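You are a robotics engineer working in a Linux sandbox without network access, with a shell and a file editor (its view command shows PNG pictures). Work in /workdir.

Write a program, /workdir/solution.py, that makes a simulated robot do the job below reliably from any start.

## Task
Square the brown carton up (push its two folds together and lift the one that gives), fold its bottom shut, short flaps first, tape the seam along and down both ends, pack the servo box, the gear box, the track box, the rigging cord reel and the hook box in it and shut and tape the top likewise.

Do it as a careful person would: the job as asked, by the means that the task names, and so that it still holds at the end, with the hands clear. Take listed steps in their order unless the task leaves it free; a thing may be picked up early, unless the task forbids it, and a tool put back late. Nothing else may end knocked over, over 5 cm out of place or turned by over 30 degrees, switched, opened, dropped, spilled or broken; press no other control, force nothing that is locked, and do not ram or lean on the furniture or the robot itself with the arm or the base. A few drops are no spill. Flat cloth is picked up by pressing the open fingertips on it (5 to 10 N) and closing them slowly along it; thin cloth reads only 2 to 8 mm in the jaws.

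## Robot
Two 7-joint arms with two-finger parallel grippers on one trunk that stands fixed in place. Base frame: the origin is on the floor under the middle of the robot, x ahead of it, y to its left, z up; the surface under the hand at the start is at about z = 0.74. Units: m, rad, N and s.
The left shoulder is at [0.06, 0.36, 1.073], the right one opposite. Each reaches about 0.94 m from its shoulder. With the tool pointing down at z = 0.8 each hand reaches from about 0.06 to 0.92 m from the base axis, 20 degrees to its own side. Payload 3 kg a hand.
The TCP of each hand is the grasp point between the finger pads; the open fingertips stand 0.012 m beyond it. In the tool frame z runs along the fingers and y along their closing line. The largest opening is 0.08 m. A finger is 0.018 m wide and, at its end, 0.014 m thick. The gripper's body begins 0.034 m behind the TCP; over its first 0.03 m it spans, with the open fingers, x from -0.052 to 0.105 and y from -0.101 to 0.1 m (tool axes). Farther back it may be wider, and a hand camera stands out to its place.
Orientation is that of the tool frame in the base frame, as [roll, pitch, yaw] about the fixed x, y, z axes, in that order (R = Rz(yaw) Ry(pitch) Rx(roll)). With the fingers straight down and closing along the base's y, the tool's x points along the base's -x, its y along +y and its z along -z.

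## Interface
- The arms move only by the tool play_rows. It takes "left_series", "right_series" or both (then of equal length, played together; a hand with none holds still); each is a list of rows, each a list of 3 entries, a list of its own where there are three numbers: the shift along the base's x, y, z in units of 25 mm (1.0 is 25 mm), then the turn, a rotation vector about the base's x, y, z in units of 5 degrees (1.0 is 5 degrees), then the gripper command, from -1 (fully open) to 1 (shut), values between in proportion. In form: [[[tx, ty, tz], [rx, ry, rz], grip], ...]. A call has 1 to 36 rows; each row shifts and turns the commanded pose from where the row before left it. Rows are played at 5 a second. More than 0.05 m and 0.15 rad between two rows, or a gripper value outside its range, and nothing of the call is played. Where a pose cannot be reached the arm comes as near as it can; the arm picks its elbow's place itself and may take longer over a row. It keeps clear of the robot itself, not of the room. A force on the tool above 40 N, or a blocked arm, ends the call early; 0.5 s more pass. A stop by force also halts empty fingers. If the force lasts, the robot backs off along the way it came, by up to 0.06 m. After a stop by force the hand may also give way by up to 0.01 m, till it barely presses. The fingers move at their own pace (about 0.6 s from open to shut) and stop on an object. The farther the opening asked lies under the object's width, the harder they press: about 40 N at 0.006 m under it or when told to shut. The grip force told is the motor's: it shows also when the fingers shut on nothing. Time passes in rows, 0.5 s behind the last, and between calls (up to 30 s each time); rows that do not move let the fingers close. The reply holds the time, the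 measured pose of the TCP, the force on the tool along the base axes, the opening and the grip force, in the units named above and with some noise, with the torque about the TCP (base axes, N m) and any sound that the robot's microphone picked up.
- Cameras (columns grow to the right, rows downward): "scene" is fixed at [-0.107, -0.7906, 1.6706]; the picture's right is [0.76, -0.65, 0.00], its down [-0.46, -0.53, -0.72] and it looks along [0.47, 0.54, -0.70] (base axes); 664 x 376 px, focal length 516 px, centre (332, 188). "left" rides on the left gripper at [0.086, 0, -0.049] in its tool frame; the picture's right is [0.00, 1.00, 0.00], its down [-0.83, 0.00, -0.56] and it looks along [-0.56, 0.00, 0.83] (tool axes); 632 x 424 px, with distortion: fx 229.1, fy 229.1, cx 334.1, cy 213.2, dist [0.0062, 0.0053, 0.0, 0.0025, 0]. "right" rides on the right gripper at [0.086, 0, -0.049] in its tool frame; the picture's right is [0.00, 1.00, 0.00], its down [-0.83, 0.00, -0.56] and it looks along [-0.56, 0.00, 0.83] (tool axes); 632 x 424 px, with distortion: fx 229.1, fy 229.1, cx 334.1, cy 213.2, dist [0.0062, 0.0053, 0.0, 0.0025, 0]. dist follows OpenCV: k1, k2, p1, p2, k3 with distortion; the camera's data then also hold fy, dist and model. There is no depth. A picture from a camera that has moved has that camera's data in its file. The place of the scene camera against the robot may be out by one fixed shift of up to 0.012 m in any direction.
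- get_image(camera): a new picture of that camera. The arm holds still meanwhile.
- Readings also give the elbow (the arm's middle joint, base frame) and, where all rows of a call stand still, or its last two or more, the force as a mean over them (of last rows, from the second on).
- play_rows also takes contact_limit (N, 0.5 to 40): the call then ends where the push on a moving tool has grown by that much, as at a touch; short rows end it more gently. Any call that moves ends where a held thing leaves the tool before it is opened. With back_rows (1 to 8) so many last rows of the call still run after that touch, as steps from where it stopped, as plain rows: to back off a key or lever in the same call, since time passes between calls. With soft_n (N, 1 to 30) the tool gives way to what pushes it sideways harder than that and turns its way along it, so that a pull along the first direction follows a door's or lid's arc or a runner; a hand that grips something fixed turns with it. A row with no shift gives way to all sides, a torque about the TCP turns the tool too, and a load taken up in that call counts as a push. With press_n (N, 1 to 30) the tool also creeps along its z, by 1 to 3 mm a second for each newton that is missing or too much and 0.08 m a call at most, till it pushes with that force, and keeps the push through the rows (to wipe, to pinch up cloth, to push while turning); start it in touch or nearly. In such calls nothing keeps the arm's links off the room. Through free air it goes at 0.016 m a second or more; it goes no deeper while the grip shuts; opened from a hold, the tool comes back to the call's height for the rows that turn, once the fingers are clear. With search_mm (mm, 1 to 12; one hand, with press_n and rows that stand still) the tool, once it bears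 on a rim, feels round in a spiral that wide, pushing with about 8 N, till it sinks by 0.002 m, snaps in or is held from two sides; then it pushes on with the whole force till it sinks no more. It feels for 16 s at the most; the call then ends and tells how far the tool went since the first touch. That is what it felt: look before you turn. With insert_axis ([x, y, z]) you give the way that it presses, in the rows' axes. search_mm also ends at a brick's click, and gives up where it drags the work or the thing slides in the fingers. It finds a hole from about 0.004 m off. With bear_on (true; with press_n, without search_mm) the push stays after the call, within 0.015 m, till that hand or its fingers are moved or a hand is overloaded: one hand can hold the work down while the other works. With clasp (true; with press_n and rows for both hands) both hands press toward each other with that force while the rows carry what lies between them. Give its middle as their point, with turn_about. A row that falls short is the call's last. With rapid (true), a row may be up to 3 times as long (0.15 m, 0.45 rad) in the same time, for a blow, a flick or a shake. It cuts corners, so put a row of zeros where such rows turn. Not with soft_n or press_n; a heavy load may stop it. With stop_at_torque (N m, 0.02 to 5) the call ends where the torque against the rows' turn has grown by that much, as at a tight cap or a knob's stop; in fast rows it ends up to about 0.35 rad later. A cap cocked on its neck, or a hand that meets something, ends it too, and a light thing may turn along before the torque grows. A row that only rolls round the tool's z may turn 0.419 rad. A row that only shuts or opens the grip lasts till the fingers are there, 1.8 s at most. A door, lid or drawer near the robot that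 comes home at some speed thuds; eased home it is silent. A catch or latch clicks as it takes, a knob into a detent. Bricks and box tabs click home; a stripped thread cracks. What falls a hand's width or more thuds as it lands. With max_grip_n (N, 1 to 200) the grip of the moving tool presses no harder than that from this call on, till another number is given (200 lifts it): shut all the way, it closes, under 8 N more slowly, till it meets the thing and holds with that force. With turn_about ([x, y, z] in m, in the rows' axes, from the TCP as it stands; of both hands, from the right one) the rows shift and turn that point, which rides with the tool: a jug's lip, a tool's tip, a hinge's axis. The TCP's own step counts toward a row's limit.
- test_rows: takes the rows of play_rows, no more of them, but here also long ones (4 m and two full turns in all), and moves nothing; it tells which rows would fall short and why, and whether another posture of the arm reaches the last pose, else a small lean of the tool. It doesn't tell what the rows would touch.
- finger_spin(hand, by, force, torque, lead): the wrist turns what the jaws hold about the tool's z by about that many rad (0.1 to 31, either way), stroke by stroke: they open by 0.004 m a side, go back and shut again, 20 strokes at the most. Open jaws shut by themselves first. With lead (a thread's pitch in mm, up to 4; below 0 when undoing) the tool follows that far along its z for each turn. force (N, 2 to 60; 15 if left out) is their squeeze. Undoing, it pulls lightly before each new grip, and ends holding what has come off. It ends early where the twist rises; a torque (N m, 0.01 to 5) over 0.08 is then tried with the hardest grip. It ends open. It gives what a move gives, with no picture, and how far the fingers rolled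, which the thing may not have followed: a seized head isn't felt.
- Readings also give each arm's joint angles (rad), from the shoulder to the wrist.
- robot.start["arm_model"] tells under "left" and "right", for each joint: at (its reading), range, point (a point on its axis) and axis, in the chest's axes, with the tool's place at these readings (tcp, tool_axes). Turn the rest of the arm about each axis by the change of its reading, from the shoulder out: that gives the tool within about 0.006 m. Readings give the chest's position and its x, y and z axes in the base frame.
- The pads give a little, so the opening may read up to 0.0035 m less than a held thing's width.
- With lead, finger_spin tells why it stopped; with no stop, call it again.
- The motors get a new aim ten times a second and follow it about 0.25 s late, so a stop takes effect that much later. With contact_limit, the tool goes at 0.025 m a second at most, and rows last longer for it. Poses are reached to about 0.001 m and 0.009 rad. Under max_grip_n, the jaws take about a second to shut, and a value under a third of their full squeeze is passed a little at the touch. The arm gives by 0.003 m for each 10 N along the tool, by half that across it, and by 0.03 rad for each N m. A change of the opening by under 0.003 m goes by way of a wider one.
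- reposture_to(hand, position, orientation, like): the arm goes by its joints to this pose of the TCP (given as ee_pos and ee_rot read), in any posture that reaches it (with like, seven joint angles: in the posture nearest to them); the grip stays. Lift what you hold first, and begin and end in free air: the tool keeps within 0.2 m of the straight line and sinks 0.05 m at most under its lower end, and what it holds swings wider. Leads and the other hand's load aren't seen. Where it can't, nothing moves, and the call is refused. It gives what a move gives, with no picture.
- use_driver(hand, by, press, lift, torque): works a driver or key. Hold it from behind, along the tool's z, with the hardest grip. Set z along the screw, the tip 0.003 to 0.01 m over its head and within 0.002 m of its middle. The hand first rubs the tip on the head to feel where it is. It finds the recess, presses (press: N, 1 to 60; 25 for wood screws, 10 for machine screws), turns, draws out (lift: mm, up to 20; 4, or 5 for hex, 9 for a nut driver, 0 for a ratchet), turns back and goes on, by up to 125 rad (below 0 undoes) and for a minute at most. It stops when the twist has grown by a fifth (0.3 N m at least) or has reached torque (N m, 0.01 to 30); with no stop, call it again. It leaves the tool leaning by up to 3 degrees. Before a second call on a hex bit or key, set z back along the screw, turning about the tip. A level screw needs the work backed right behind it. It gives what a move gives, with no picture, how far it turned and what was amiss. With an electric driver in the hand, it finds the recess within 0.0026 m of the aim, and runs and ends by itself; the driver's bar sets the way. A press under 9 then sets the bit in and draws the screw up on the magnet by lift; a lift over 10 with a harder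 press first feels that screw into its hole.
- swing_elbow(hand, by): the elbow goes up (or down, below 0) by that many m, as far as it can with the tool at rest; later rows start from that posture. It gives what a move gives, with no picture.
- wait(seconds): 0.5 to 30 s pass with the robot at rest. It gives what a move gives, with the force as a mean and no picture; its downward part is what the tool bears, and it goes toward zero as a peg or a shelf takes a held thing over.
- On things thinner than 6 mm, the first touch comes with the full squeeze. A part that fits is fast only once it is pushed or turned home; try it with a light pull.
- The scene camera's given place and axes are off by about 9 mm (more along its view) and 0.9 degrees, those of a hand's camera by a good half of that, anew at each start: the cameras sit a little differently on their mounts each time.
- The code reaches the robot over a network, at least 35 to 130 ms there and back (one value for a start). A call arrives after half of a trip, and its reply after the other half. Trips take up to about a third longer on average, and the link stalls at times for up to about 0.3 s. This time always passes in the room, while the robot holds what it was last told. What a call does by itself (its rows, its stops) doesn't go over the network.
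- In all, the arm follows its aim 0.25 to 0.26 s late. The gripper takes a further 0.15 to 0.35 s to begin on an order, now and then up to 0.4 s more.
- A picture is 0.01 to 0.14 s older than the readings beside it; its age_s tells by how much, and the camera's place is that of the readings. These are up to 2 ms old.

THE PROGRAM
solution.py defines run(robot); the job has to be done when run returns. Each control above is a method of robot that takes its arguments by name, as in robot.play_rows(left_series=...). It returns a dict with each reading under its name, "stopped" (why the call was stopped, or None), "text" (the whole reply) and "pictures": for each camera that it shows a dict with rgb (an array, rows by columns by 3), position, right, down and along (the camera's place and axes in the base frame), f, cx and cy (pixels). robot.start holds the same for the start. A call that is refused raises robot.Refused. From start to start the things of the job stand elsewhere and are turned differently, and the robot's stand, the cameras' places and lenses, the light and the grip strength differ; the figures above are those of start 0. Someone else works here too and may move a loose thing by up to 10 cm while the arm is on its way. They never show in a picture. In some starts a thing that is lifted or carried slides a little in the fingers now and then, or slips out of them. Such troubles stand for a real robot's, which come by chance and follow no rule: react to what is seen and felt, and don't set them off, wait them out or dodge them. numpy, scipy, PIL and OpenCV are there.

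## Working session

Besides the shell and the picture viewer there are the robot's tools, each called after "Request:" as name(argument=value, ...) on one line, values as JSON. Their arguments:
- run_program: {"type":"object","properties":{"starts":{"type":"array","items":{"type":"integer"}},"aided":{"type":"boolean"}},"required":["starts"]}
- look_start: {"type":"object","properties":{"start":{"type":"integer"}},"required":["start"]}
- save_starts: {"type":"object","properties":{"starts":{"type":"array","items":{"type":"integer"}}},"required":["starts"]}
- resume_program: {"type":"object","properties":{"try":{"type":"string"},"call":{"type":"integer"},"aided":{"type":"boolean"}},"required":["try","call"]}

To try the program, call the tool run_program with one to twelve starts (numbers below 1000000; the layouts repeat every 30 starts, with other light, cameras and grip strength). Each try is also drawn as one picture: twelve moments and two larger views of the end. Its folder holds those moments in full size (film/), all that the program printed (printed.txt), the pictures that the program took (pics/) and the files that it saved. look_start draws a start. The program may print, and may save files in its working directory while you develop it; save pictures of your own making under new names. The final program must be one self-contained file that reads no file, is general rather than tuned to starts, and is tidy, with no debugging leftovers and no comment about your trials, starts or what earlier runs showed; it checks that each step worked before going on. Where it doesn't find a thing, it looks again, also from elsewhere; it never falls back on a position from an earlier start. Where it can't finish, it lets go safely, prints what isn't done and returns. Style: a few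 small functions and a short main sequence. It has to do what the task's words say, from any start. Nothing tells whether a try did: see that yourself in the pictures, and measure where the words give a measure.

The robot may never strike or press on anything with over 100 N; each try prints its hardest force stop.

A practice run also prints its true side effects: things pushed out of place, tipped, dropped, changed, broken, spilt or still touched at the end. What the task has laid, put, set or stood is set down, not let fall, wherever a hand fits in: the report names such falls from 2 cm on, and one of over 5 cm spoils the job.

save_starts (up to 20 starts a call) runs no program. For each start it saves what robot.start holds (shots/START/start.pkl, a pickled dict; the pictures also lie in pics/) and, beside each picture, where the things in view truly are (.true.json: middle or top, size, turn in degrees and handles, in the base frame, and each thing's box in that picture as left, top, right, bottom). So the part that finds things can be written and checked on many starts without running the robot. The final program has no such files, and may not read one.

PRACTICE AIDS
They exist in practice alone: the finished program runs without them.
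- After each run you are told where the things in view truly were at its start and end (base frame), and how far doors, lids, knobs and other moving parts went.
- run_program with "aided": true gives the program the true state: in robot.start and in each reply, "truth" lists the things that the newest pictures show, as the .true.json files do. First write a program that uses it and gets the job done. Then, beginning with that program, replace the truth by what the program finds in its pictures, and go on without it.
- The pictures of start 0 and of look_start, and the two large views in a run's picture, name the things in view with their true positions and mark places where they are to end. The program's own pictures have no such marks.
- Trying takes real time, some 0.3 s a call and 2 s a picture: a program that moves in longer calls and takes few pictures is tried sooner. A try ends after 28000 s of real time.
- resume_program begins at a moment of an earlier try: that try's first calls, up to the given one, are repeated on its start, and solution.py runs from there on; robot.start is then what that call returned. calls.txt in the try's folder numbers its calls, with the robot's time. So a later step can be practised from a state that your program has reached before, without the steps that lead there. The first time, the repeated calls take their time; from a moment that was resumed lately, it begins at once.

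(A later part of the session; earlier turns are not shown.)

View /workdir/v/m.png

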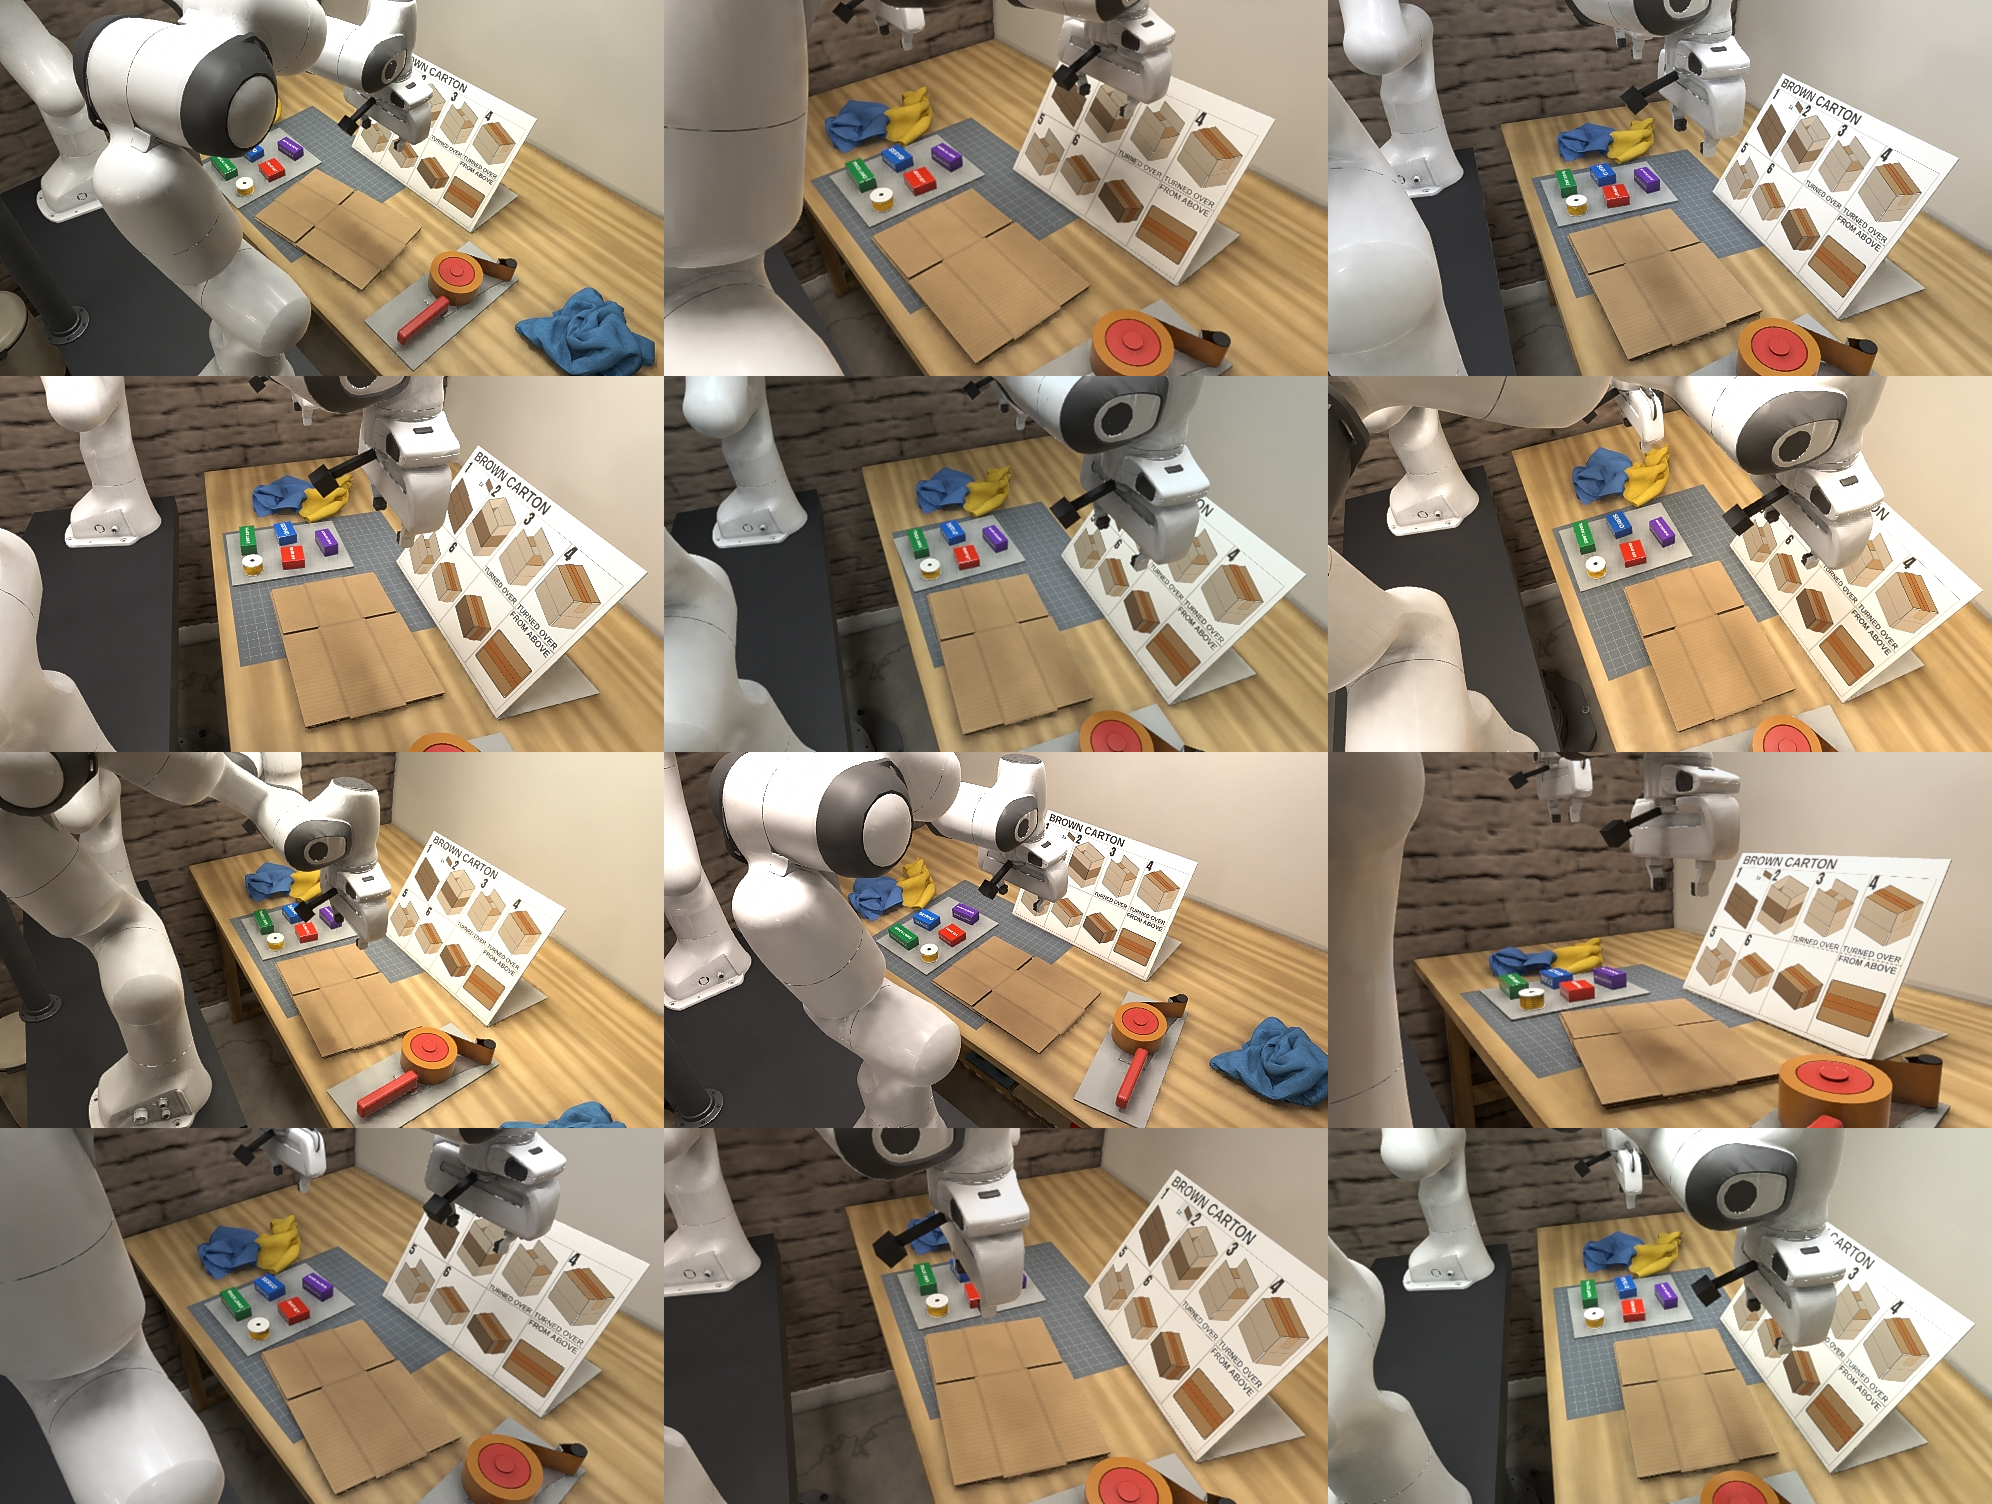

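```bash
cd /workdir; cat > lib0.py <<'E'
import numpy as np, cv2, json, pickle
from scipy.spatial.transform import Rotation as Rot, Slerp
np.set_printoptions(precision=4, suppress=True, linewidth=160)
X, Y, Z = np.eye(3)
def V(*a): return np.array(a, float)
def unit(v): return np.asarray(v,float)/np.linalg.norm(v)
def rot(axis, deg): return Rot.from_rotvec(unit(axis)*np.radians(deg)).as_matrix()
def frame(z, x):
    z = unit(z); x = unit(x - z*np.dot(x, z)); return np.column_stack([x, np.cross(z, x), z])
DOWN = frame(-Z, -X)
class Bot:
    def __init__(s, robot):
        s.r = robot; s.last = robot.start
        s.grip = {h: 1 - 2*min(1, s.last[h+'_opening']/0.08) for h in ('left','right')}
    def pos(s, h): return np.array(s.last[h+'_ee_pos'])
    def ori(s, h): return Rot.from_euler('xyz', s.last[h+'_ee_rot']).as_matrix()
    def rows(s, h, way, v, w):
        p, R, g = s.pos(h), s.ori(h), s.grip[h]
        out = []
        for q in way:
            p1 = p if q[0] is None else np.array(q[0],float); R1 = R if len(q)<2 or q[1] is None else q[1]
            if len(q)>2 and q[2] is not None: g = q[2]
            rv = Rot.from_matrix(R1@R.T).as_rotvec()
            n = max(1, int(np.ceil(max(np.linalg.norm(p1-p)/v, np.linalg.norm(rv)/w)-1e-6)))
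            out += [[list((p1-p)/n/0.025), list(np.degrees(rv)/n/5), float(g)]]*n
            p, R = p1, R1
        s.grip[h] = g
        return out
    def go(s, left=None, right=None, v=0.04, w=0.14, **kw):
        ser = {h: s.rows(h, way, v, w) for h, way in (('left',left),('right',right)) if way}
        n = max(map(len, ser.values()))
        for h in ser: ser[h] = ser[h] + [[[0,0,0],[0,0,0],s.grip[h]]]*(n-len(ser[h]))
        for i in range(0, n, 36):
            s.last = s.r.play_rows(**{h+'_series': r[i:i+36] for h, r in ser.items()}, **kw)
            if s.last['stopped']: print('STOP', s.last['stopped']); break
        return s.last
    def pic(s, cam, name=None):
        r = s.r.get_image(camera=cam)
        return r['pictures'][cam]
def look_from(c, target, up):
    """tool pose whose camera at c looks at target"""
    al = unit(np.array(target)-c); dn = unit(-up + al*np.dot(up, al)); ri = np.cross(dn, al)
    C = np.column_stack([V(0,1,0), V(-.8272,0,-.5619), V(-.5619,0,.8272)])
    R = np.column_stack([ri, dn, al]) @ C.T
    R = Rot.from_matrix(R).as_matrix()
    return c - R@V(.086,0,-.049), R
E
cat > mk.sh <<'E'
#!/bin/bash
cat "$@" > /workdir/solution.py
E
chmod +x mk.sh
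cat > e1.py <<'E'
def run(robot):
    b = Bot(robot)
    r = b.go(right=[(V(.5,-.175,1.0), DOWN)])
    print(r['text']); print(r.keys(), r['pictures'].keys()); print(r.get('truth'))
    for c,t,up in [(V(.47,-.175,1.03),V(.72,-.175,.87),-Z),
                   (V(.40,-.2,1.05),V(.42,-.2,.74),-X),
                   (V(.42,-.46,1.0),V(.45,-.46,.74),-X),
                   (V(.52,-.46,.93),V(.53,-.46,.74),-X),
                   (V(.5,-.58,.90),V(.5,-.46,.77),-Z),
                   (V(.5,-.33,.90),V(.5,-.46,.77),-Z),
                   (V(.27,-.46,.88),V(.45,-.46,.77),-Z),
                   (V(.20,-.2,.86),V(.4,-.2,.74),-Z),
                   ]:
        p,R = look_from(c,t,up)
        print(p, R[:,2])
        b.go(right=[(V(*b.pos('right')[:2],1.0),None),(V(*p[:2],1.0),R),(p,R)])
        print(b.pos('right')-p)
        b.pic('right')
    r=robot.get_image(camera='scene'); print(r['text']); print(r.get('truth'))
E
./mk.sh lib0.py e1.py
```

```text
(no output)
```

Request:
run_program(starts=[0], aided=true)

```text
start 0: the program ran to its end; ended at 24 s after 18 calls; force stops 0; side effects: none; picture: runs/003_start0/film.png
truly, at the start (base frame, m): brown carton middle [0.423, -0.085, 0.742], turned -81.0 degrees; servo box middle [0.422, 0.191, 0.759], turned -87.0 degrees; brown carton inside top [0.384, -0.091, 0.813], turned -81.0 degrees; gear box middle [0.421, 0.091, 0.758], turned -96.0 degrees; track box middle [0.332, 0.184, 0.76], turned -94.0 degrees; rigging cord reel middle [0.331, 0.082, 0.76], turned 89.0 degrees; hook box middle [0.508, 0.124, 0.761], turned -85.0 degrees; blue bench towel middle [0.445, 0.39, 0.756]; goods board middle [0.417, 0.141, 0.743], turned -91.0 degrees; yellow duster middle [0.585, 0.358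, 0.756]; brown carton back wall middle [0.446, -0.223, 0.751], turned to 178.0 degrees (shut 90.0, open 0.0); brown carton back top flap middle [0.526, -0.21, 0.751], turned to 0.0 degrees (shut 90.0, open 0.0); brown carton back bottom flap middle [0.365, -0.236, 0.751], turned to 0.0 degrees (shut 90.0, open 0.0); brown carton front top flap middle [0.504, -0.072, 0.742], turned to 0.0 degrees (shut 90.0, open 0.0); leaflet middle [0.75, -0.175, 0.873], turned -90.0 degrees; brown carton left top flap middle [0.495, -0.043, 0.748], turned to 0.0 degrees (shut 90.0, open 0.0)
truly, at the end (base frame, m): brown carton middle [0.423, -0.085, 0.742], turned -81.0 degrees; servo box middle [0.422, 0.191, 0.759], turned -87.0 degrees; brown carton inside top [0.384, -0.091, 0.813], turned -81.0 degrees; gear box middle [0.421, 0.091, 0.758], turned -96.0 degrees; track box middle [0.332, 0.184, 0.76], turned -94.0 degrees; rigging cord reel middle [0.331, 0.082, 0.76], turned 89.0 degrees; hook box middle [0.508, 0.124, 0.761], turned -85.0 degrees; red tape gun middle [0.467, -0.464, 0.775], turned -1.0 degrees; tape gun board middle [0.465, -0.465, 0.743], turned -91.0 degrees; blue bench towel middle [0.445, 0.39, 0.756]; goods board middle [0.417, 0.141, 0.743], turned -91.0 degrees; yellow duster middle [0.585, 0.358, 0.756]; brown carton back wall middle [0.446, -0.223, 0.751], turned to 178.0 degrees (shut 90.0, open 0.0); brown carton right bottom flap middle [0.374, -0.265, 0.744], turned to -0.0 degrees (shut 90.0, open 0.0); brown carton back top flap middle [0.526, -0.21, 0.751], turned to 0.0 degrees (shut 90.0, open 0.0); brown carton back bottom flap middle [0.365, -0.236, 0.751], turned to 0.0 degrees (shut 90.0, open 0.0)
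truly, parts that move: brown carton back wall turns from 90 (shut) to 0 (open) degrees: 178 at the start, 178 to 178 on the way, 178 at the end; brown carton back top flap turns from 90 (shut) to 0 (open) degrees: 0 at the start, 0 to 0 on the way, 0 at the end; brown carton back bottom flap turns from 90 (shut) to 0 (open) degrees: 0 at the start, 0 to 0 on the way, 0 at the end; brown carton front top flap turns from 90 (shut) to 0 (open) degrees: 0 at the start, 0 to 0 on the way, 0 at the end; brown carton left top flap turns from 90 (shut) to 0 (open) degrees: 0 at the start, 0 to 0 on the way, 0 at the end; brown carton left wall turns from 90 (shut) to 0 (open) degrees: 2 at the start, 2 to 2 on the way, 2 at the end; brown carton front bottom flap turns from 90 (shut) to 0 (open) degrees: 0 at the start, 0 to 0 on the way, 0 at the end; brown carton left bottom flap turns from 90 (shut) to 0 (open) degrees: 0 at the start, 0 to 0 on the way, 0 at the end
centre': [0.422, 0.191, 0.759], 'size': [0.062, 0.044, 0.026], 'yaw': -87.0, 'tilt': 0, 'foot_top_z': [0.746, 0.772]}, {'name': 'brown carton inside', 'top': [0.384, -0.091, 0.813], 'size': [0.188, 0.128], 'yaw': -81.0}, {'name': 'gear box', 'centre': [0.421, 0.091, 0.758], 'size': [0.056, 0.05, 0.024], 'yaw': -96.0, 'tilt': 0, 'foot_top_z': [0.746, 0.77]}, {'name': 'track box', 'centre': [0.332, 0.184, 0.76], 'size': [0.084, 0.036, 0.028], 'yaw': -94.0, 'tilt': 0, 'foot_top_z': [0.746, 0.774]}, {'name': 'rigging cord reel', 'centre': [0.331, 0.082, 0.76], 'size': [0.044, 0.044, 0.028], 'yaw': 89.0, 'tilt': 0, 'foot_top_z': [0.746, 0.774]}, {'name': 'hook box', 'centre': [0.508, 0.124, 0.761], 'size': [0.07, 0.034, 0.03], 'yaw': -85.0, 'tilt': 0, 'foot_top_z': [0.746, 0.776]}, {'name': 'red tape gun', 'centre':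 [0.467, -0.464, 0.775], 'size': [0.307, 0.125, 0.058], 'yaw': -1.0, 'tilt': 0, 'foot_top_z': [0.746, 0.804], 'handles': [[0.373, -0.48, 0.775]]}, {'name': 'tape gun board', 'centre': [0.465, -0.465, 0.743], 'size': [0.14, 0.33, 0.006], 'yaw': -91.0, 'tilt': 0, 'foot_top_z': [0.74, 0.746]}, {'name': 'blue bench towel', 'centre': [0.445, 0.39, 0.756], 'corners': [[0.369, 0.348, 0.757], [0.478, 0.295, 0.765], [0.556, 0.426, 0.743], [0.494, 0.541, 0.741]], 'top_z': 0.792}, {'name': 'goods board', 'centre': [0.417, 0.141, 0.743], 'size': [0.2, 0.27, 0.006], 'yaw': -91.0, 'tilt': 0, 'foot_top_z': [0.74, 0.746]}, {'name': 'yellow duster', 'centre': [0.585, 0.358, 0.756], 'corners': [[0.486, 0.293, 0.744], [0.499, 0.245, 0.757], [0.677, 0.455, 0.758], [0.616, 0.446, 0.741]], 'top_z': 0.788}, {'name': 'brown carton back wall', 'centre': [0.446, -0.223, 0.751], 'moves': 'turns', 'axis': [-0.99, -0.16, 0.0], 'pivot': [0.462, -0.322, 0.749], 'now': 178.0, 'shut_open': [90.0, 0.0]}, {'name': 'brown carton right bottom flap', 'centre': [0.374, -0.265, 0.744], 'handles': [[0.344, -0.247, 0.743]], 'moves': 'turns', 'axis': [-0.16, 0.99, -0.03], 'pivot': [0.409, -0.259, 0.744], 'now': -0.0, 'shut_open': [90.0, 0.0]}, {'name': 'brown carton back top flap', 'centre': [0.526, -0.21, 0.751], 'handles': [[0.553, -0.206, 0.751]], 'moves': 'turns', 'axis': [-0.16, 0.99, 0.0], 'pivot': [0.491, -0.216, 0.751], 'now': 0.0, 'shut_open': [90.0, 0.0]}, {'name': 'brown carton back bottom flap', 'centre': [0.365, -0.236, 0.751], 'handles': [[0.344, -0.272, 0.751]], 'moves': 'turns', 'axis': [0.16, -0.99, 0.0], 'pivot': [0.401, -0.23, 0.751], 'now': 0.0, 'shut_open': [90.0, 0.0]}]
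```

```bash
cd /workdir; ls -R runs/003_start0; cat runs/003_start0/calls.txt; cut -c1-600 runs/003_start0/printed.txt
```

```text
runs/003_start0:
calls.txt
film
film.png
pics
printed.txt
solution.py

runs/003_start0/film:
00_0s.png
01_0s.png
02_8s.png
03_8s.png
04_15s.png
05_15s.png
06_22s.png
07_22s.png
08_24s.png
09_24s.png
10_24s.png
11_24s.png

runs/003_start0/pics:
000_left.json
000_left.png
000_right.json
000_right.png
000_scene.json
000_scene.png
003_right.json
003_right.png
005_right.json
005_right.png
008_right.json
008_right.png
010_right.json
010_right.png
013_right.json
013_right.png
016_right.json
016_right.png
018_right.json
018_right.png
020_right.json
020_right.png
021_scene.json
021_scene.png
1 1.0 s play_rows
2 2.5 s play_rows
3 2.6 s get_image
4 4.9 s play_rows
5 5.0 s get_image
6 7.8 s play_rows
7 7.8 s get_image
8 10.4 s play_rows
9 10.4 s get_image
10 15.2 s play_rows
11 15.2 s get_image
12 21.8 s play_rows
13 21.8 s get_image
14 22.8 s play_rows
15 22.9 s get_image
16 23.8 s play_rows
17 23.9 s get_image
18 23.9 s get_image
time: 1.0
left_ee_pos: [0.4585, 0.2522, 0.9957]
left_ee_rot: [-3.141, 0.0, -3.141]
left_force: [1.0, -0.8, -0.1]
left_wrist_torque: [0.0, -0.03, 0.01]
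left_opening: 0.08
left_finger_force: 0.0
left_joint angles: [0.148, -0.304, 0.117, 2.608, 0.047, 0.834, 0.229]
left_elbow: [0.0441, 0.3534, 1.4012]
right_ee_pos: [0.4996, -0.174, 1.0024]
right_ee_rot: [-3.139, 0.0, 3.141]
right_force: [0.2, -0.3, 0.9]
right_wrist_torque: [0.02, 0.0, -0.01]
right_opening: 0.0799
right_finger_force: 0.0
right_joint angles: [0.162, -0.12, 0.236, 2.396, 0.035, 0.866, 0.375]
right_elbow: [0.0988, -0.3356, 1.3983]
right joints allow a turn about the tool's z of: [1.745, -4.014]
chest position: [-0.0002, -0.0003, 1.0732]
chest axes: [[1.0, 0.0, 0.0003], [0.0, 1.0, 0.0002], [-0.0003, -0.0002, 1.0]]
dict_keys(['stopped', 'text', 'time', 'left_ee_pos', 'left_ee_rot', 'left_force', 'left_wrist_torque', 'left_opening', 'left_finger_force', 'left_joint angles', 'left_elbow', 'right_ee_pos', 'right_ee_rot', 'right_force', 'right_wrist_torque', 'right_opening', 'right_finger_force', 'right_joint angles', 'right_elbow', "right joints allow a turn about the tool's z of", 'chest position', 'chest axes', 'truth', 'pictures']) dict_keys([])
[{'name': 'brown carton', 'centre': [0.423, -0.085, 0.742], 'size': [0.2, 0.091, 0.004], 'yaw': -81.0, 'tilt': 0, 'foot_top_z': [0.74, 0.743]}, {'name': 'servo box', 'centre': [0.422, 0.191, 0.759], 'size': [0.062, 0.044, 0.026], 'yaw': -87.0, 'tilt': 0, 'foot_top_z': [0.746, 0.772]}, {'name': 'brown carton inside', 'top': [0.384, -0.091, 0.813], 'size': [0.188, 0.128], 'yaw': -81.0}, {'name': 'gear box', 'centre': [0.421, 0.091, 0.758], 'size': [0.056, 0.05, 0.024], 'yaw': -96.0, 'tilt': 0, 'foot_top_z': [0.746, 0.77]}, {'name': 'track box', 'centre': [0.332, 0.184, 0.76], 'size': [0.084, 0.0
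[ 0.5683 -0.175   1.0188] [ 0.3938  0.     -0.9192]
[ 0.0006 -0.0005 -0.0032]
[ 0.4492 -0.2     0.9641] [-0.5075  0.     -0.8617]
[-0.0001  0.0003  0.0007]
[ 0.4735 -0.46    0.9167] [-0.4634  0.     -0.8862]
[-0.0006 -0.001   0.0007]
[ 0.5682 -0.46    0.8436] [-0.5176  0.     -0.8556]
[ 0.0013  0.0014 -0.001 ]
[ 0.5    -0.4877  0.8643] [ 0.      0.1482 -0.989 ]
[ 0.0008 -0.0007  0.0027]
[ 0.5    -0.4237  0.868 ] [-0.     -0.1876 -0.9822]
[-0.0001 -0.0047  0.1283]
[ 0.3686 -0.46    0.8709] [ 0.4128  0.     -0.9108]
[0.1302 0.0321 0.1302]
[ 0.2986 -0.2     0.8517] [ 0.4202  0.     -0.9074]
[ 0.1981 -0.2245  0.1487]
taken
[{'name': 'brown carton', 'centre': [0.423, -0.085, 0.742], 'size': [0.2, 0.091, 0.004], 'yaw': -81.0, 'tilt': 0, 'foot_top_z': [0.74, 0.743]}, {'name': 'servo box', 'centre': [0.422, 0.191, 0.759], 'size': [0.062, 0.044, 0.026], 'yaw': -87.0, 'tilt': 0, 'foot_top_z': [0.746, 0.772]}, {'name': 'brown carton inside', 'top': [0.384, -0.091, 0.813], 'size': [0.188, 0.128], 'yaw': -81.0}, {'name': 'gear box', 'centre': [0.421, 0.091, 0.758], 'size': [0.056, 0.05, 0.024], 'yaw': -96.0, 'tilt': 0, 'foot_top_z': [0.746, 0.77]}, {'name': 'track box', 'centre': [0.332, 0.184, 0.76], 'size': [0.084, 0.0
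```

View /workdir/runs/003_start0/film.png

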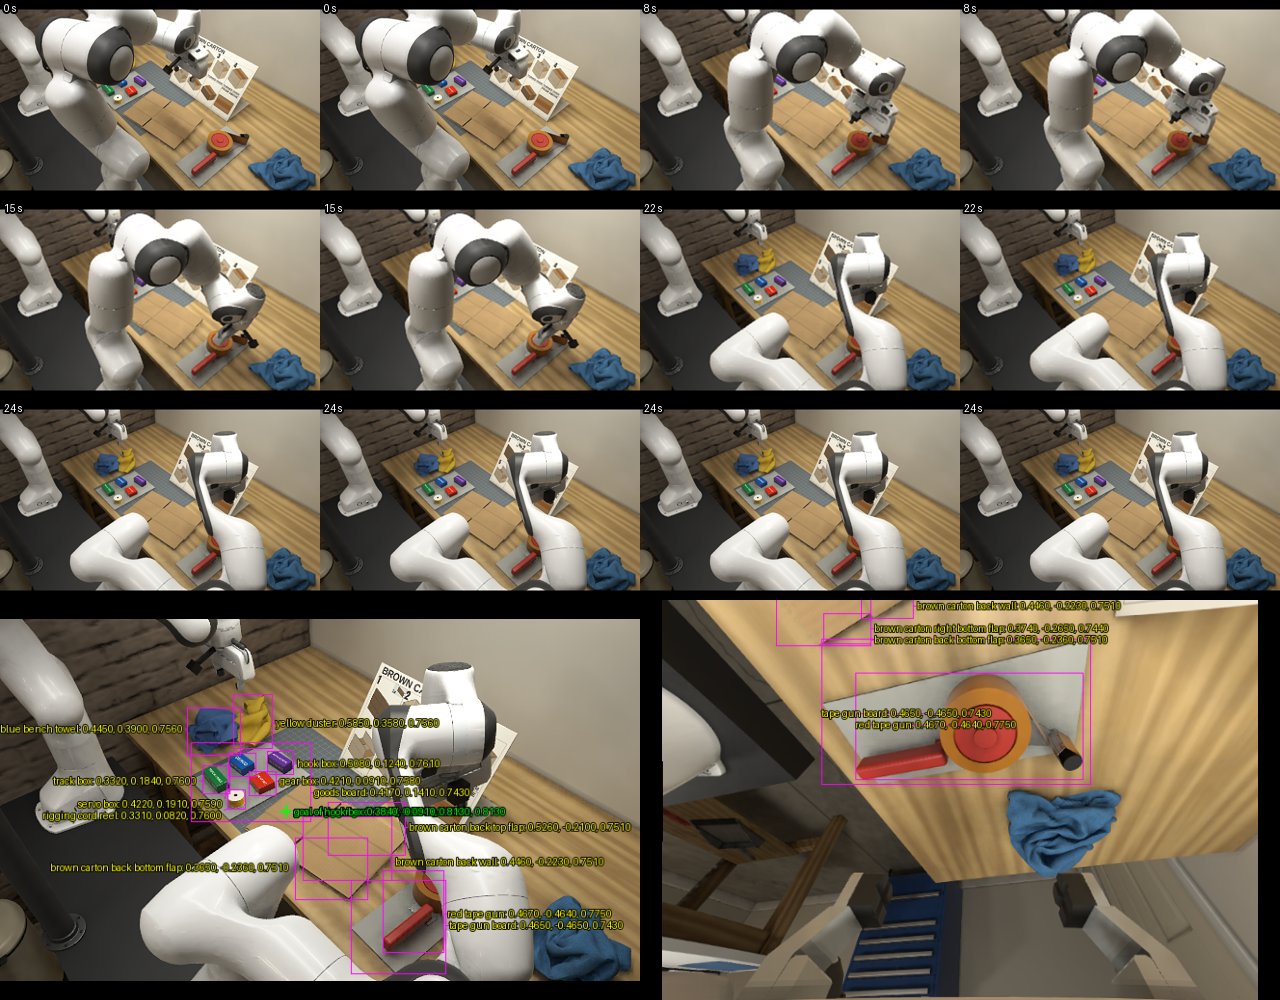

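```bash
cd /workdir; cat > mont.py <<'E'
import sys,cv2,numpy as np
# usage: mont.py out cols scale files...
out,cols,sc=sys.argv[1],int(sys.argv[2]),float(sys.argv[3])
ims=[]
for f in sys.argv[4:]:
    flip=f.endswith('@'); f=f.rstrip('@')
    im=cv2.imread(f)
    if flip: im=im[::-1,::-1].copy()
    im=cv2.resize(im,None,fx=sc,fy=sc,interpolation=cv2.INTER_CUBIC if sc>1 else cv2.INTER_AREA)
    cv2.putText(im,f.split('/')[-1][:-4],(4,14),0,0.5,(0,255,255),1)
    ims.append(im)
H=max(i.shape[0] for i in ims);W=max(i.shape[1] for i in ims)
ims=[cv2.copyMakeBorder(i,0,H-i.shape[0],0,W-i.shape[1],0) for i in ims]
while len(ims)%cols: ims.append(np.zeros_like(ims[0]))
cv2.imwrite(out,np.vstack([np.hstack(ims[i:i+cols]) for i in range(0,len(ims),cols)]))
E
P=runs/003_start0/pics; python3 mont.py v/a.png 1 2.2 $P/003_right.png@; python3 mont.py v/b.png 2 1.5 $P/005_right.png@ $P/008_right.png@ $P/010_right.png@ $P/013_right.png@
```

```text
(no output)
```

View /workdir/v/a.png

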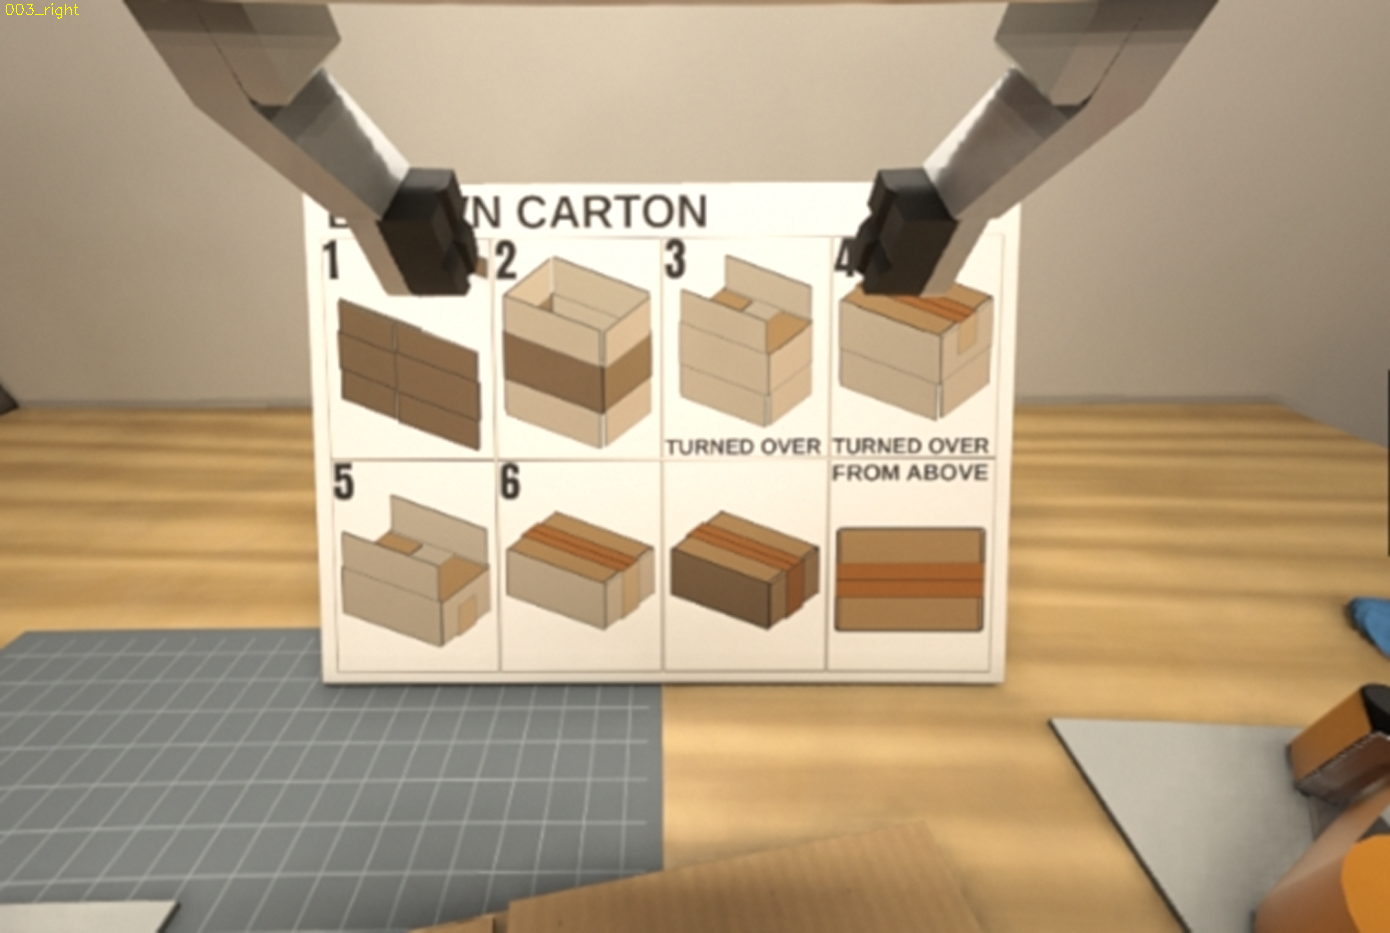

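View /workdir/v/b.png

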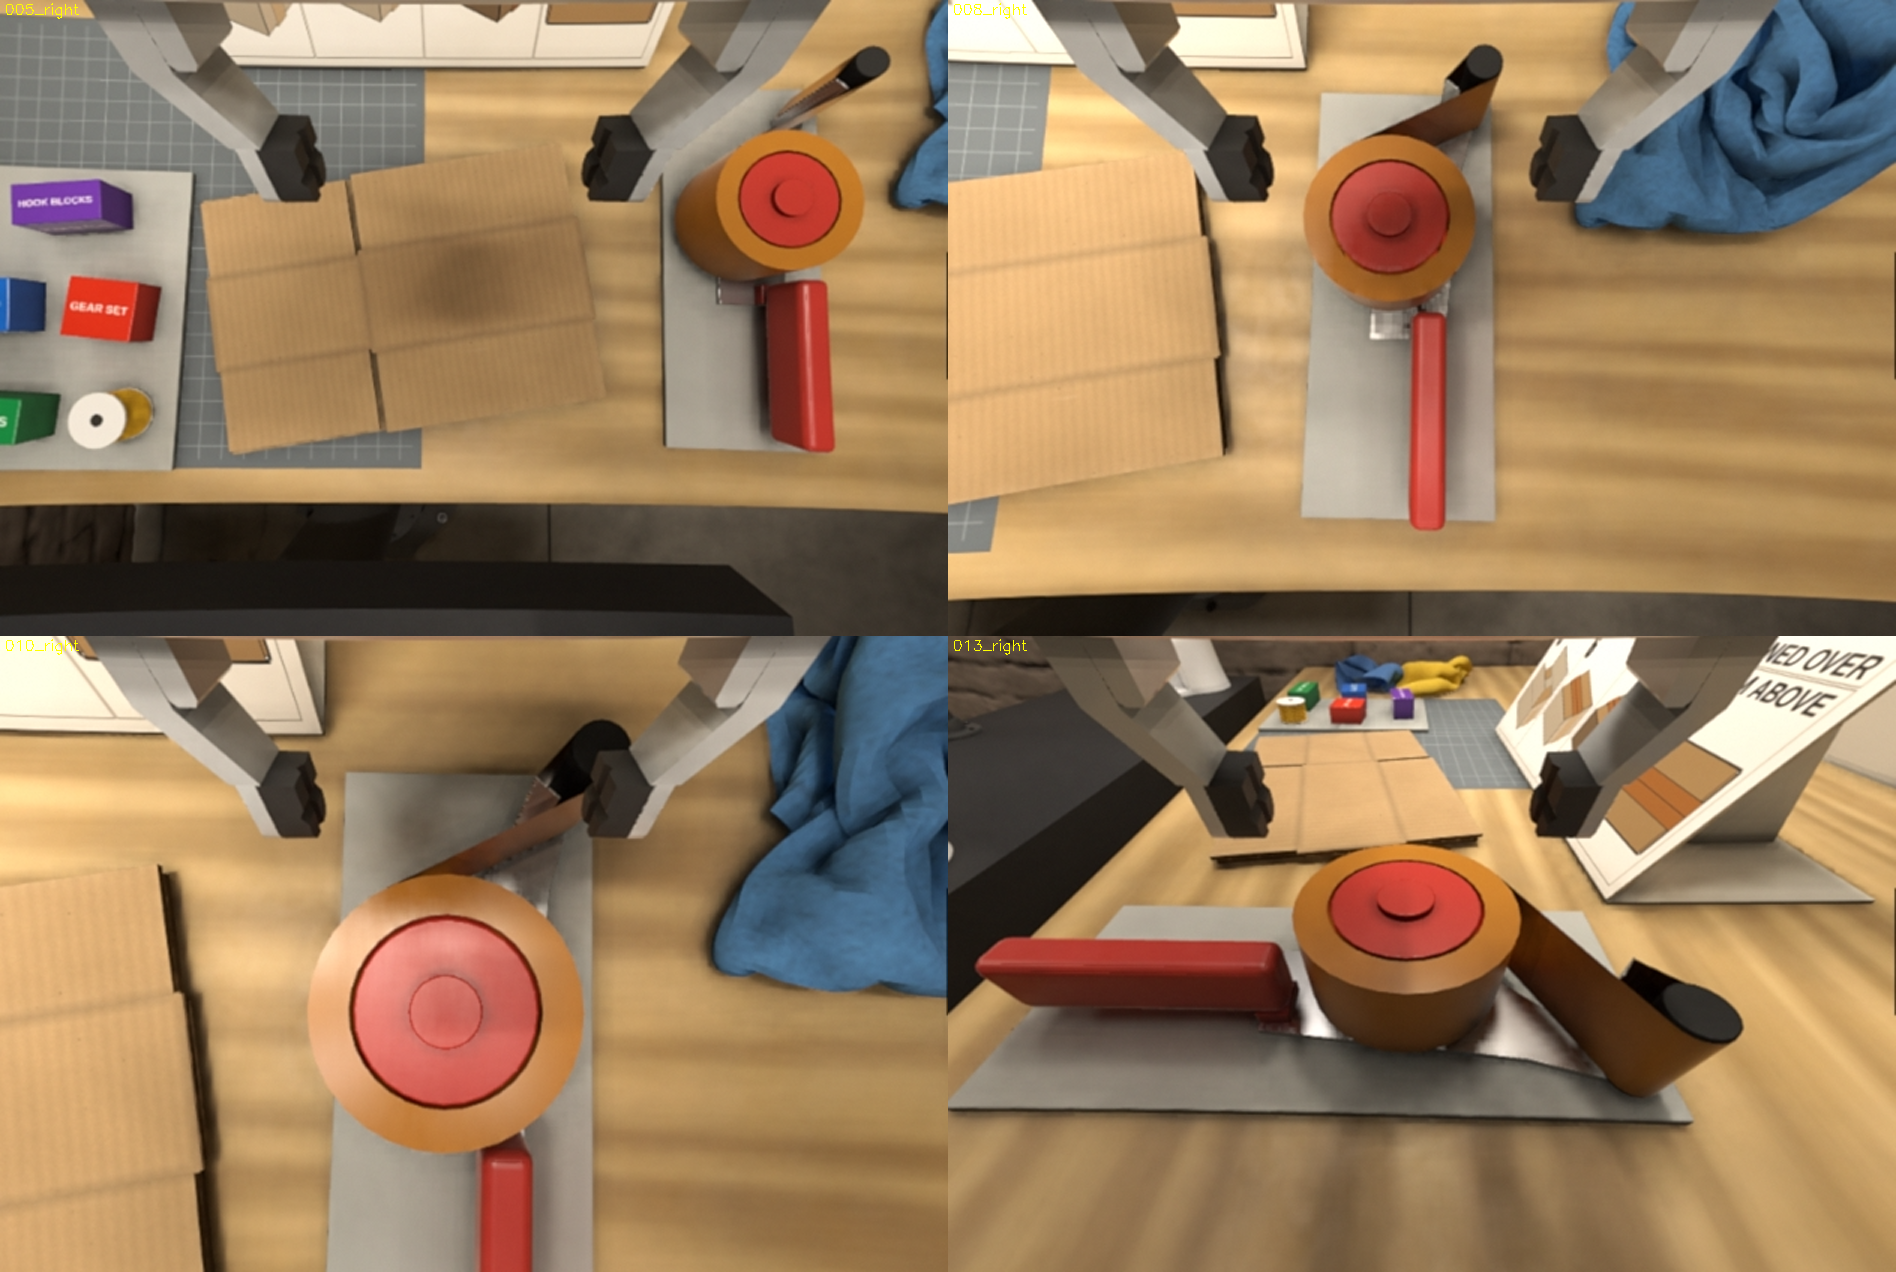

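```bash
cd /workdir; cat > e1.py <<'E'
def run(robot):
    b = Bot(robot)
    T=V(.595,-.49,.777)
    views=[(V(.60,-.495,.90),V(.60,-.495,.74),-X),
           (V(.58,-.40,.86),T,-Z),
           (V(.63,-.41,.85),T,-Z),
           (V(.68,-.45,.85),T,-Z),
           (V(.69,-.50,.85),T,-Z),
           ]
    for c,t,up in views:
        p,R = look_from(c,t,up)
        print(p, R[:,2])
    # straight-down camera, fingers lean back
    def visit(p,R,mid=None):
        w=[(V(*b.pos('right')[:2],.95),None)]
        if mid is not None: w.append((V(*p[:2],.95),mid))
        b.go(right=w+[(V(*p[:2],.95),R),(p,R)])
        print(b.pos('right')-p, b.last['right_joint angles'])
        b.pic('right')
    visit(*look_from(V(.60,-.495,.91),V(.60,-.495,.74),-X))
    visit(*look_from(V(.47,-.48,.95),V(.47,-.48,.74),-X))
    for yaw,c in [(90,V(.60,-.56,.875)),(140,V(.66,-.55,.875)),(180,V(.68,-.49,.875)),(220,V(.65,-.44,.875))]:
        R=rot(Z,yaw)@DOWN
        visit(c-R@V(.086,0,-.049),R)
    visit(b.pos('right'),rot(Z,110)@DOWN)
    visit(b.pos('right'),rot(Z,0)@DOWN)
    for yaw,c in [(-70,V(.585,-.43,.875))]:
        R=rot(Z,yaw)@DOWN
        visit(c-R@V(.086,0,-.049),R)
E
./mk.sh lib0.py e1.py
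```

```text
(no output)
```

Request:
run_program(starts=[0])

```text
start 0: the program ran to its end; ended at 35 s after 18 calls; force stops 0; side effects: none; picture: runs/004_start0/film.png
truly, at the start (base frame, m): brown carton middle [0.423, -0.085, 0.742], turned -81.0 degrees; servo box middle [0.422, 0.191, 0.759], turned -87.0 degrees; brown carton inside top [0.384, -0.091, 0.813], turned -81.0 degrees; gear box middle [0.421, 0.091, 0.758], turned -96.0 degrees; track box middle [0.332, 0.184, 0.76], turned -94.0 degrees; rigging cord reel middle [0.331, 0.082, 0.76], turned 89.0 degrees; hook box middle [0.508, 0.124, 0.761], turned -85.0 degrees; blue bench towel middle [0.445, 0.39, 0.756]; goods board middle [0.417, 0.141, 0.743], turned -91.0 degrees; yellow duster middle [0.585, 0.358, 0.756]; brown carton back wall middle [0.446, -0.223, 0.751], turned to 178.0 degrees (shut 90.0, open 0.0); brown carton back top flap middle [0.526, -0.21, 0.751], turned to 0.0 degrees (shut 90.0, open 0.0); brown carton back bottom flap middle [0.365, -0.236, 0.751], turned to 0.0 degrees (shut 90.0, open 0.0); brown carton front top flap middle [0.504, -0.072, 0.742], turned to 0.0 degrees (shut 90.0, open 0.0); leaflet middle [0.75, -0.175, 0.873], turned -90.0 degrees; brown carton left top flap middle [0.495, -0.043, 0.748], turned to 0.0 degrees (shut 90.0, open 0.0)
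truly, at the end (base frame, m): brown carton middle [0.423, -0.085, 0.742], turned -81.0 degrees; servo box middle [0.422, 0.191, 0.759], turned -87.0 degrees; gear box middle [0.421, 0.091, 0.758], turned -96.0 degrees; track box middle [0.332, 0.184, 0.76], turned -94.0 degrees; rigging cord reel middle [0.331, 0.082, 0.76], turned 89.0 degrees; hook box middle [0.508, 0.124, 0.761], turned -85.0 degrees; red tape gun middle [0.467, -0.464, 0.775], turned -1.0 degrees; tape gun board middle [0.465, -0.465, 0.743], turned -91.0 degrees; blue club t-shirt middle [0.605, -0.715, 0.771]; blue bench towel middle [0.445, 0.39, 0.756]; goods board middle [0.417, 0.141, 0.743], turned -91.0 degrees; yellow duster middle [0.585, 0.358, 0.756]; brown carton back top flap middle [0.526, -0.21, 0.751], turned to 0.0 degrees (shut 90.0, open 0.0); brown carton back wall middle [0.446, -0.223, 0.751], turned to 178.0 degrees (shut 90.0, open 0.0); leaflet middle [0.75, -0.175, 0.873], turned -90.0 degrees; brown carton back bottom flap middle [0.365, -0.236, 0.751], turned to 0.0 degrees (shut 90.0, open 0.0)
truly, parts that move: brown carton back wall turns from 90 (shut) to 0 (open) degrees: 178 at the start, 178 to 178 on the way, 178 at the end; brown carton back top flap turns from 90 (shut) to 0 (open) degrees: 0 at the start, 0 to 0 on the way, 0 at the end; brown carton back bottom flap turns from 90 (shut) to 0 (open) degrees: 0 at the start, 0 to 0 on the way, 0 at the end; brown carton front top flap turns from 90 (shut) to 0 (open) degrees: 0 at the start, 0 to 0 on the way, 0 at the end; brown carton left top flap turns from 90 (shut) to 0 (open) degrees: 0 at the start, 0 to 0 on the way, 0 at the end; brown carton right top flap turns from 90 (shut) to 0 (open)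 degrees: -0 at the start, -0 to -0 on the way, -0 at the end; brown carton right wall turns from 90 (shut) to 0 (open) degrees: 2 at the start, 2 to 2 on the way, 2 at the end; brown carton right bottom flap turns from 90 (shut) to 0 (open) degrees: -0 at the start, -0 to -0 on the way, -0 at the end
[ 0.6436 -0.495   0.8111] [-0.5619  0.     -0.8272]
[ 0.5956 -0.4938  0.8325] [ 0.0384 -0.2306 -0.9723]
[ 0.5915 -0.4981  0.8265] [-0.1099 -0.2513 -0.9617]
[ 0.5923 -0.4913  0.8299] [-0.279  -0.1313 -0.9513]
[ 0.5935 -0.4898  0.8307] [-0.3143  0.0331 -0.9487]
[-0.0013 -0.002   0.0009] [-0.148, 0.841, -0.063, 1.419, -0.065, 1.47, -0.178]
[ 0.0009  0.0022 -0.002 ] [-0.136, 0.422, -0.075, 2.046, -0.094, 1.257, -0.155]
[ 0.0012 -0.0005  0.0025] [-0.267, 0.419, 0.056, 2.206, -0.045, 0.517, -1.747]
[-0.0004  0.0001 -0.0019] [-0.36, 0.426, 0.106, 2.215, -0.098, 0.504, -2.623]
[-0.0007 -0.0003  0.0002] [-0.419, 0.421, 0.169, 2.22, -0.138, 0.513, -3.285]
[-0.0008  0.001  -0.0002] [-1.293, 0.761, 1.023, 2.173, -0.977, 0.792, -3.447]
[ 0.0015 -0.0018  0.0003] [-1.072, 0.576, 0.784, 2.203, -0.716, 0.635, -1.688]
[-0.001   0.003   0.0018] [-0.869, 0.48, 0.588, 2.229, -0.504, 0.565, 0.101]
[ 0.0016 -0.0022 -0.0024] [-0.752, 0.539, 0.471, 2.101, -0.435, 0.595, 1.246]
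```

```bash
cd /workdir; ls runs/004_start0/pics/*right.png; python3 mont.py v/b.png 2 1.5 $(ls runs/004_start0/pics/*right.png | sed -n '2p;4p;5p;6p;7p;10p' | sed 's/$/@/')
```

```text
runs/004_start0/pics/000_right.png
runs/004_start0/pics/002_right.png
runs/004_start0/pics/005_right.png
runs/004_start0/pics/007_right.png
runs/004_start0/pics/010_right.png
runs/004_start0/pics/012_right.png
runs/004_start0/pics/015_right.png
runs/004_start0/pics/018_right.png
runs/004_start0/pics/020_right.png
runs/004_start0/pics/023_right.png
```

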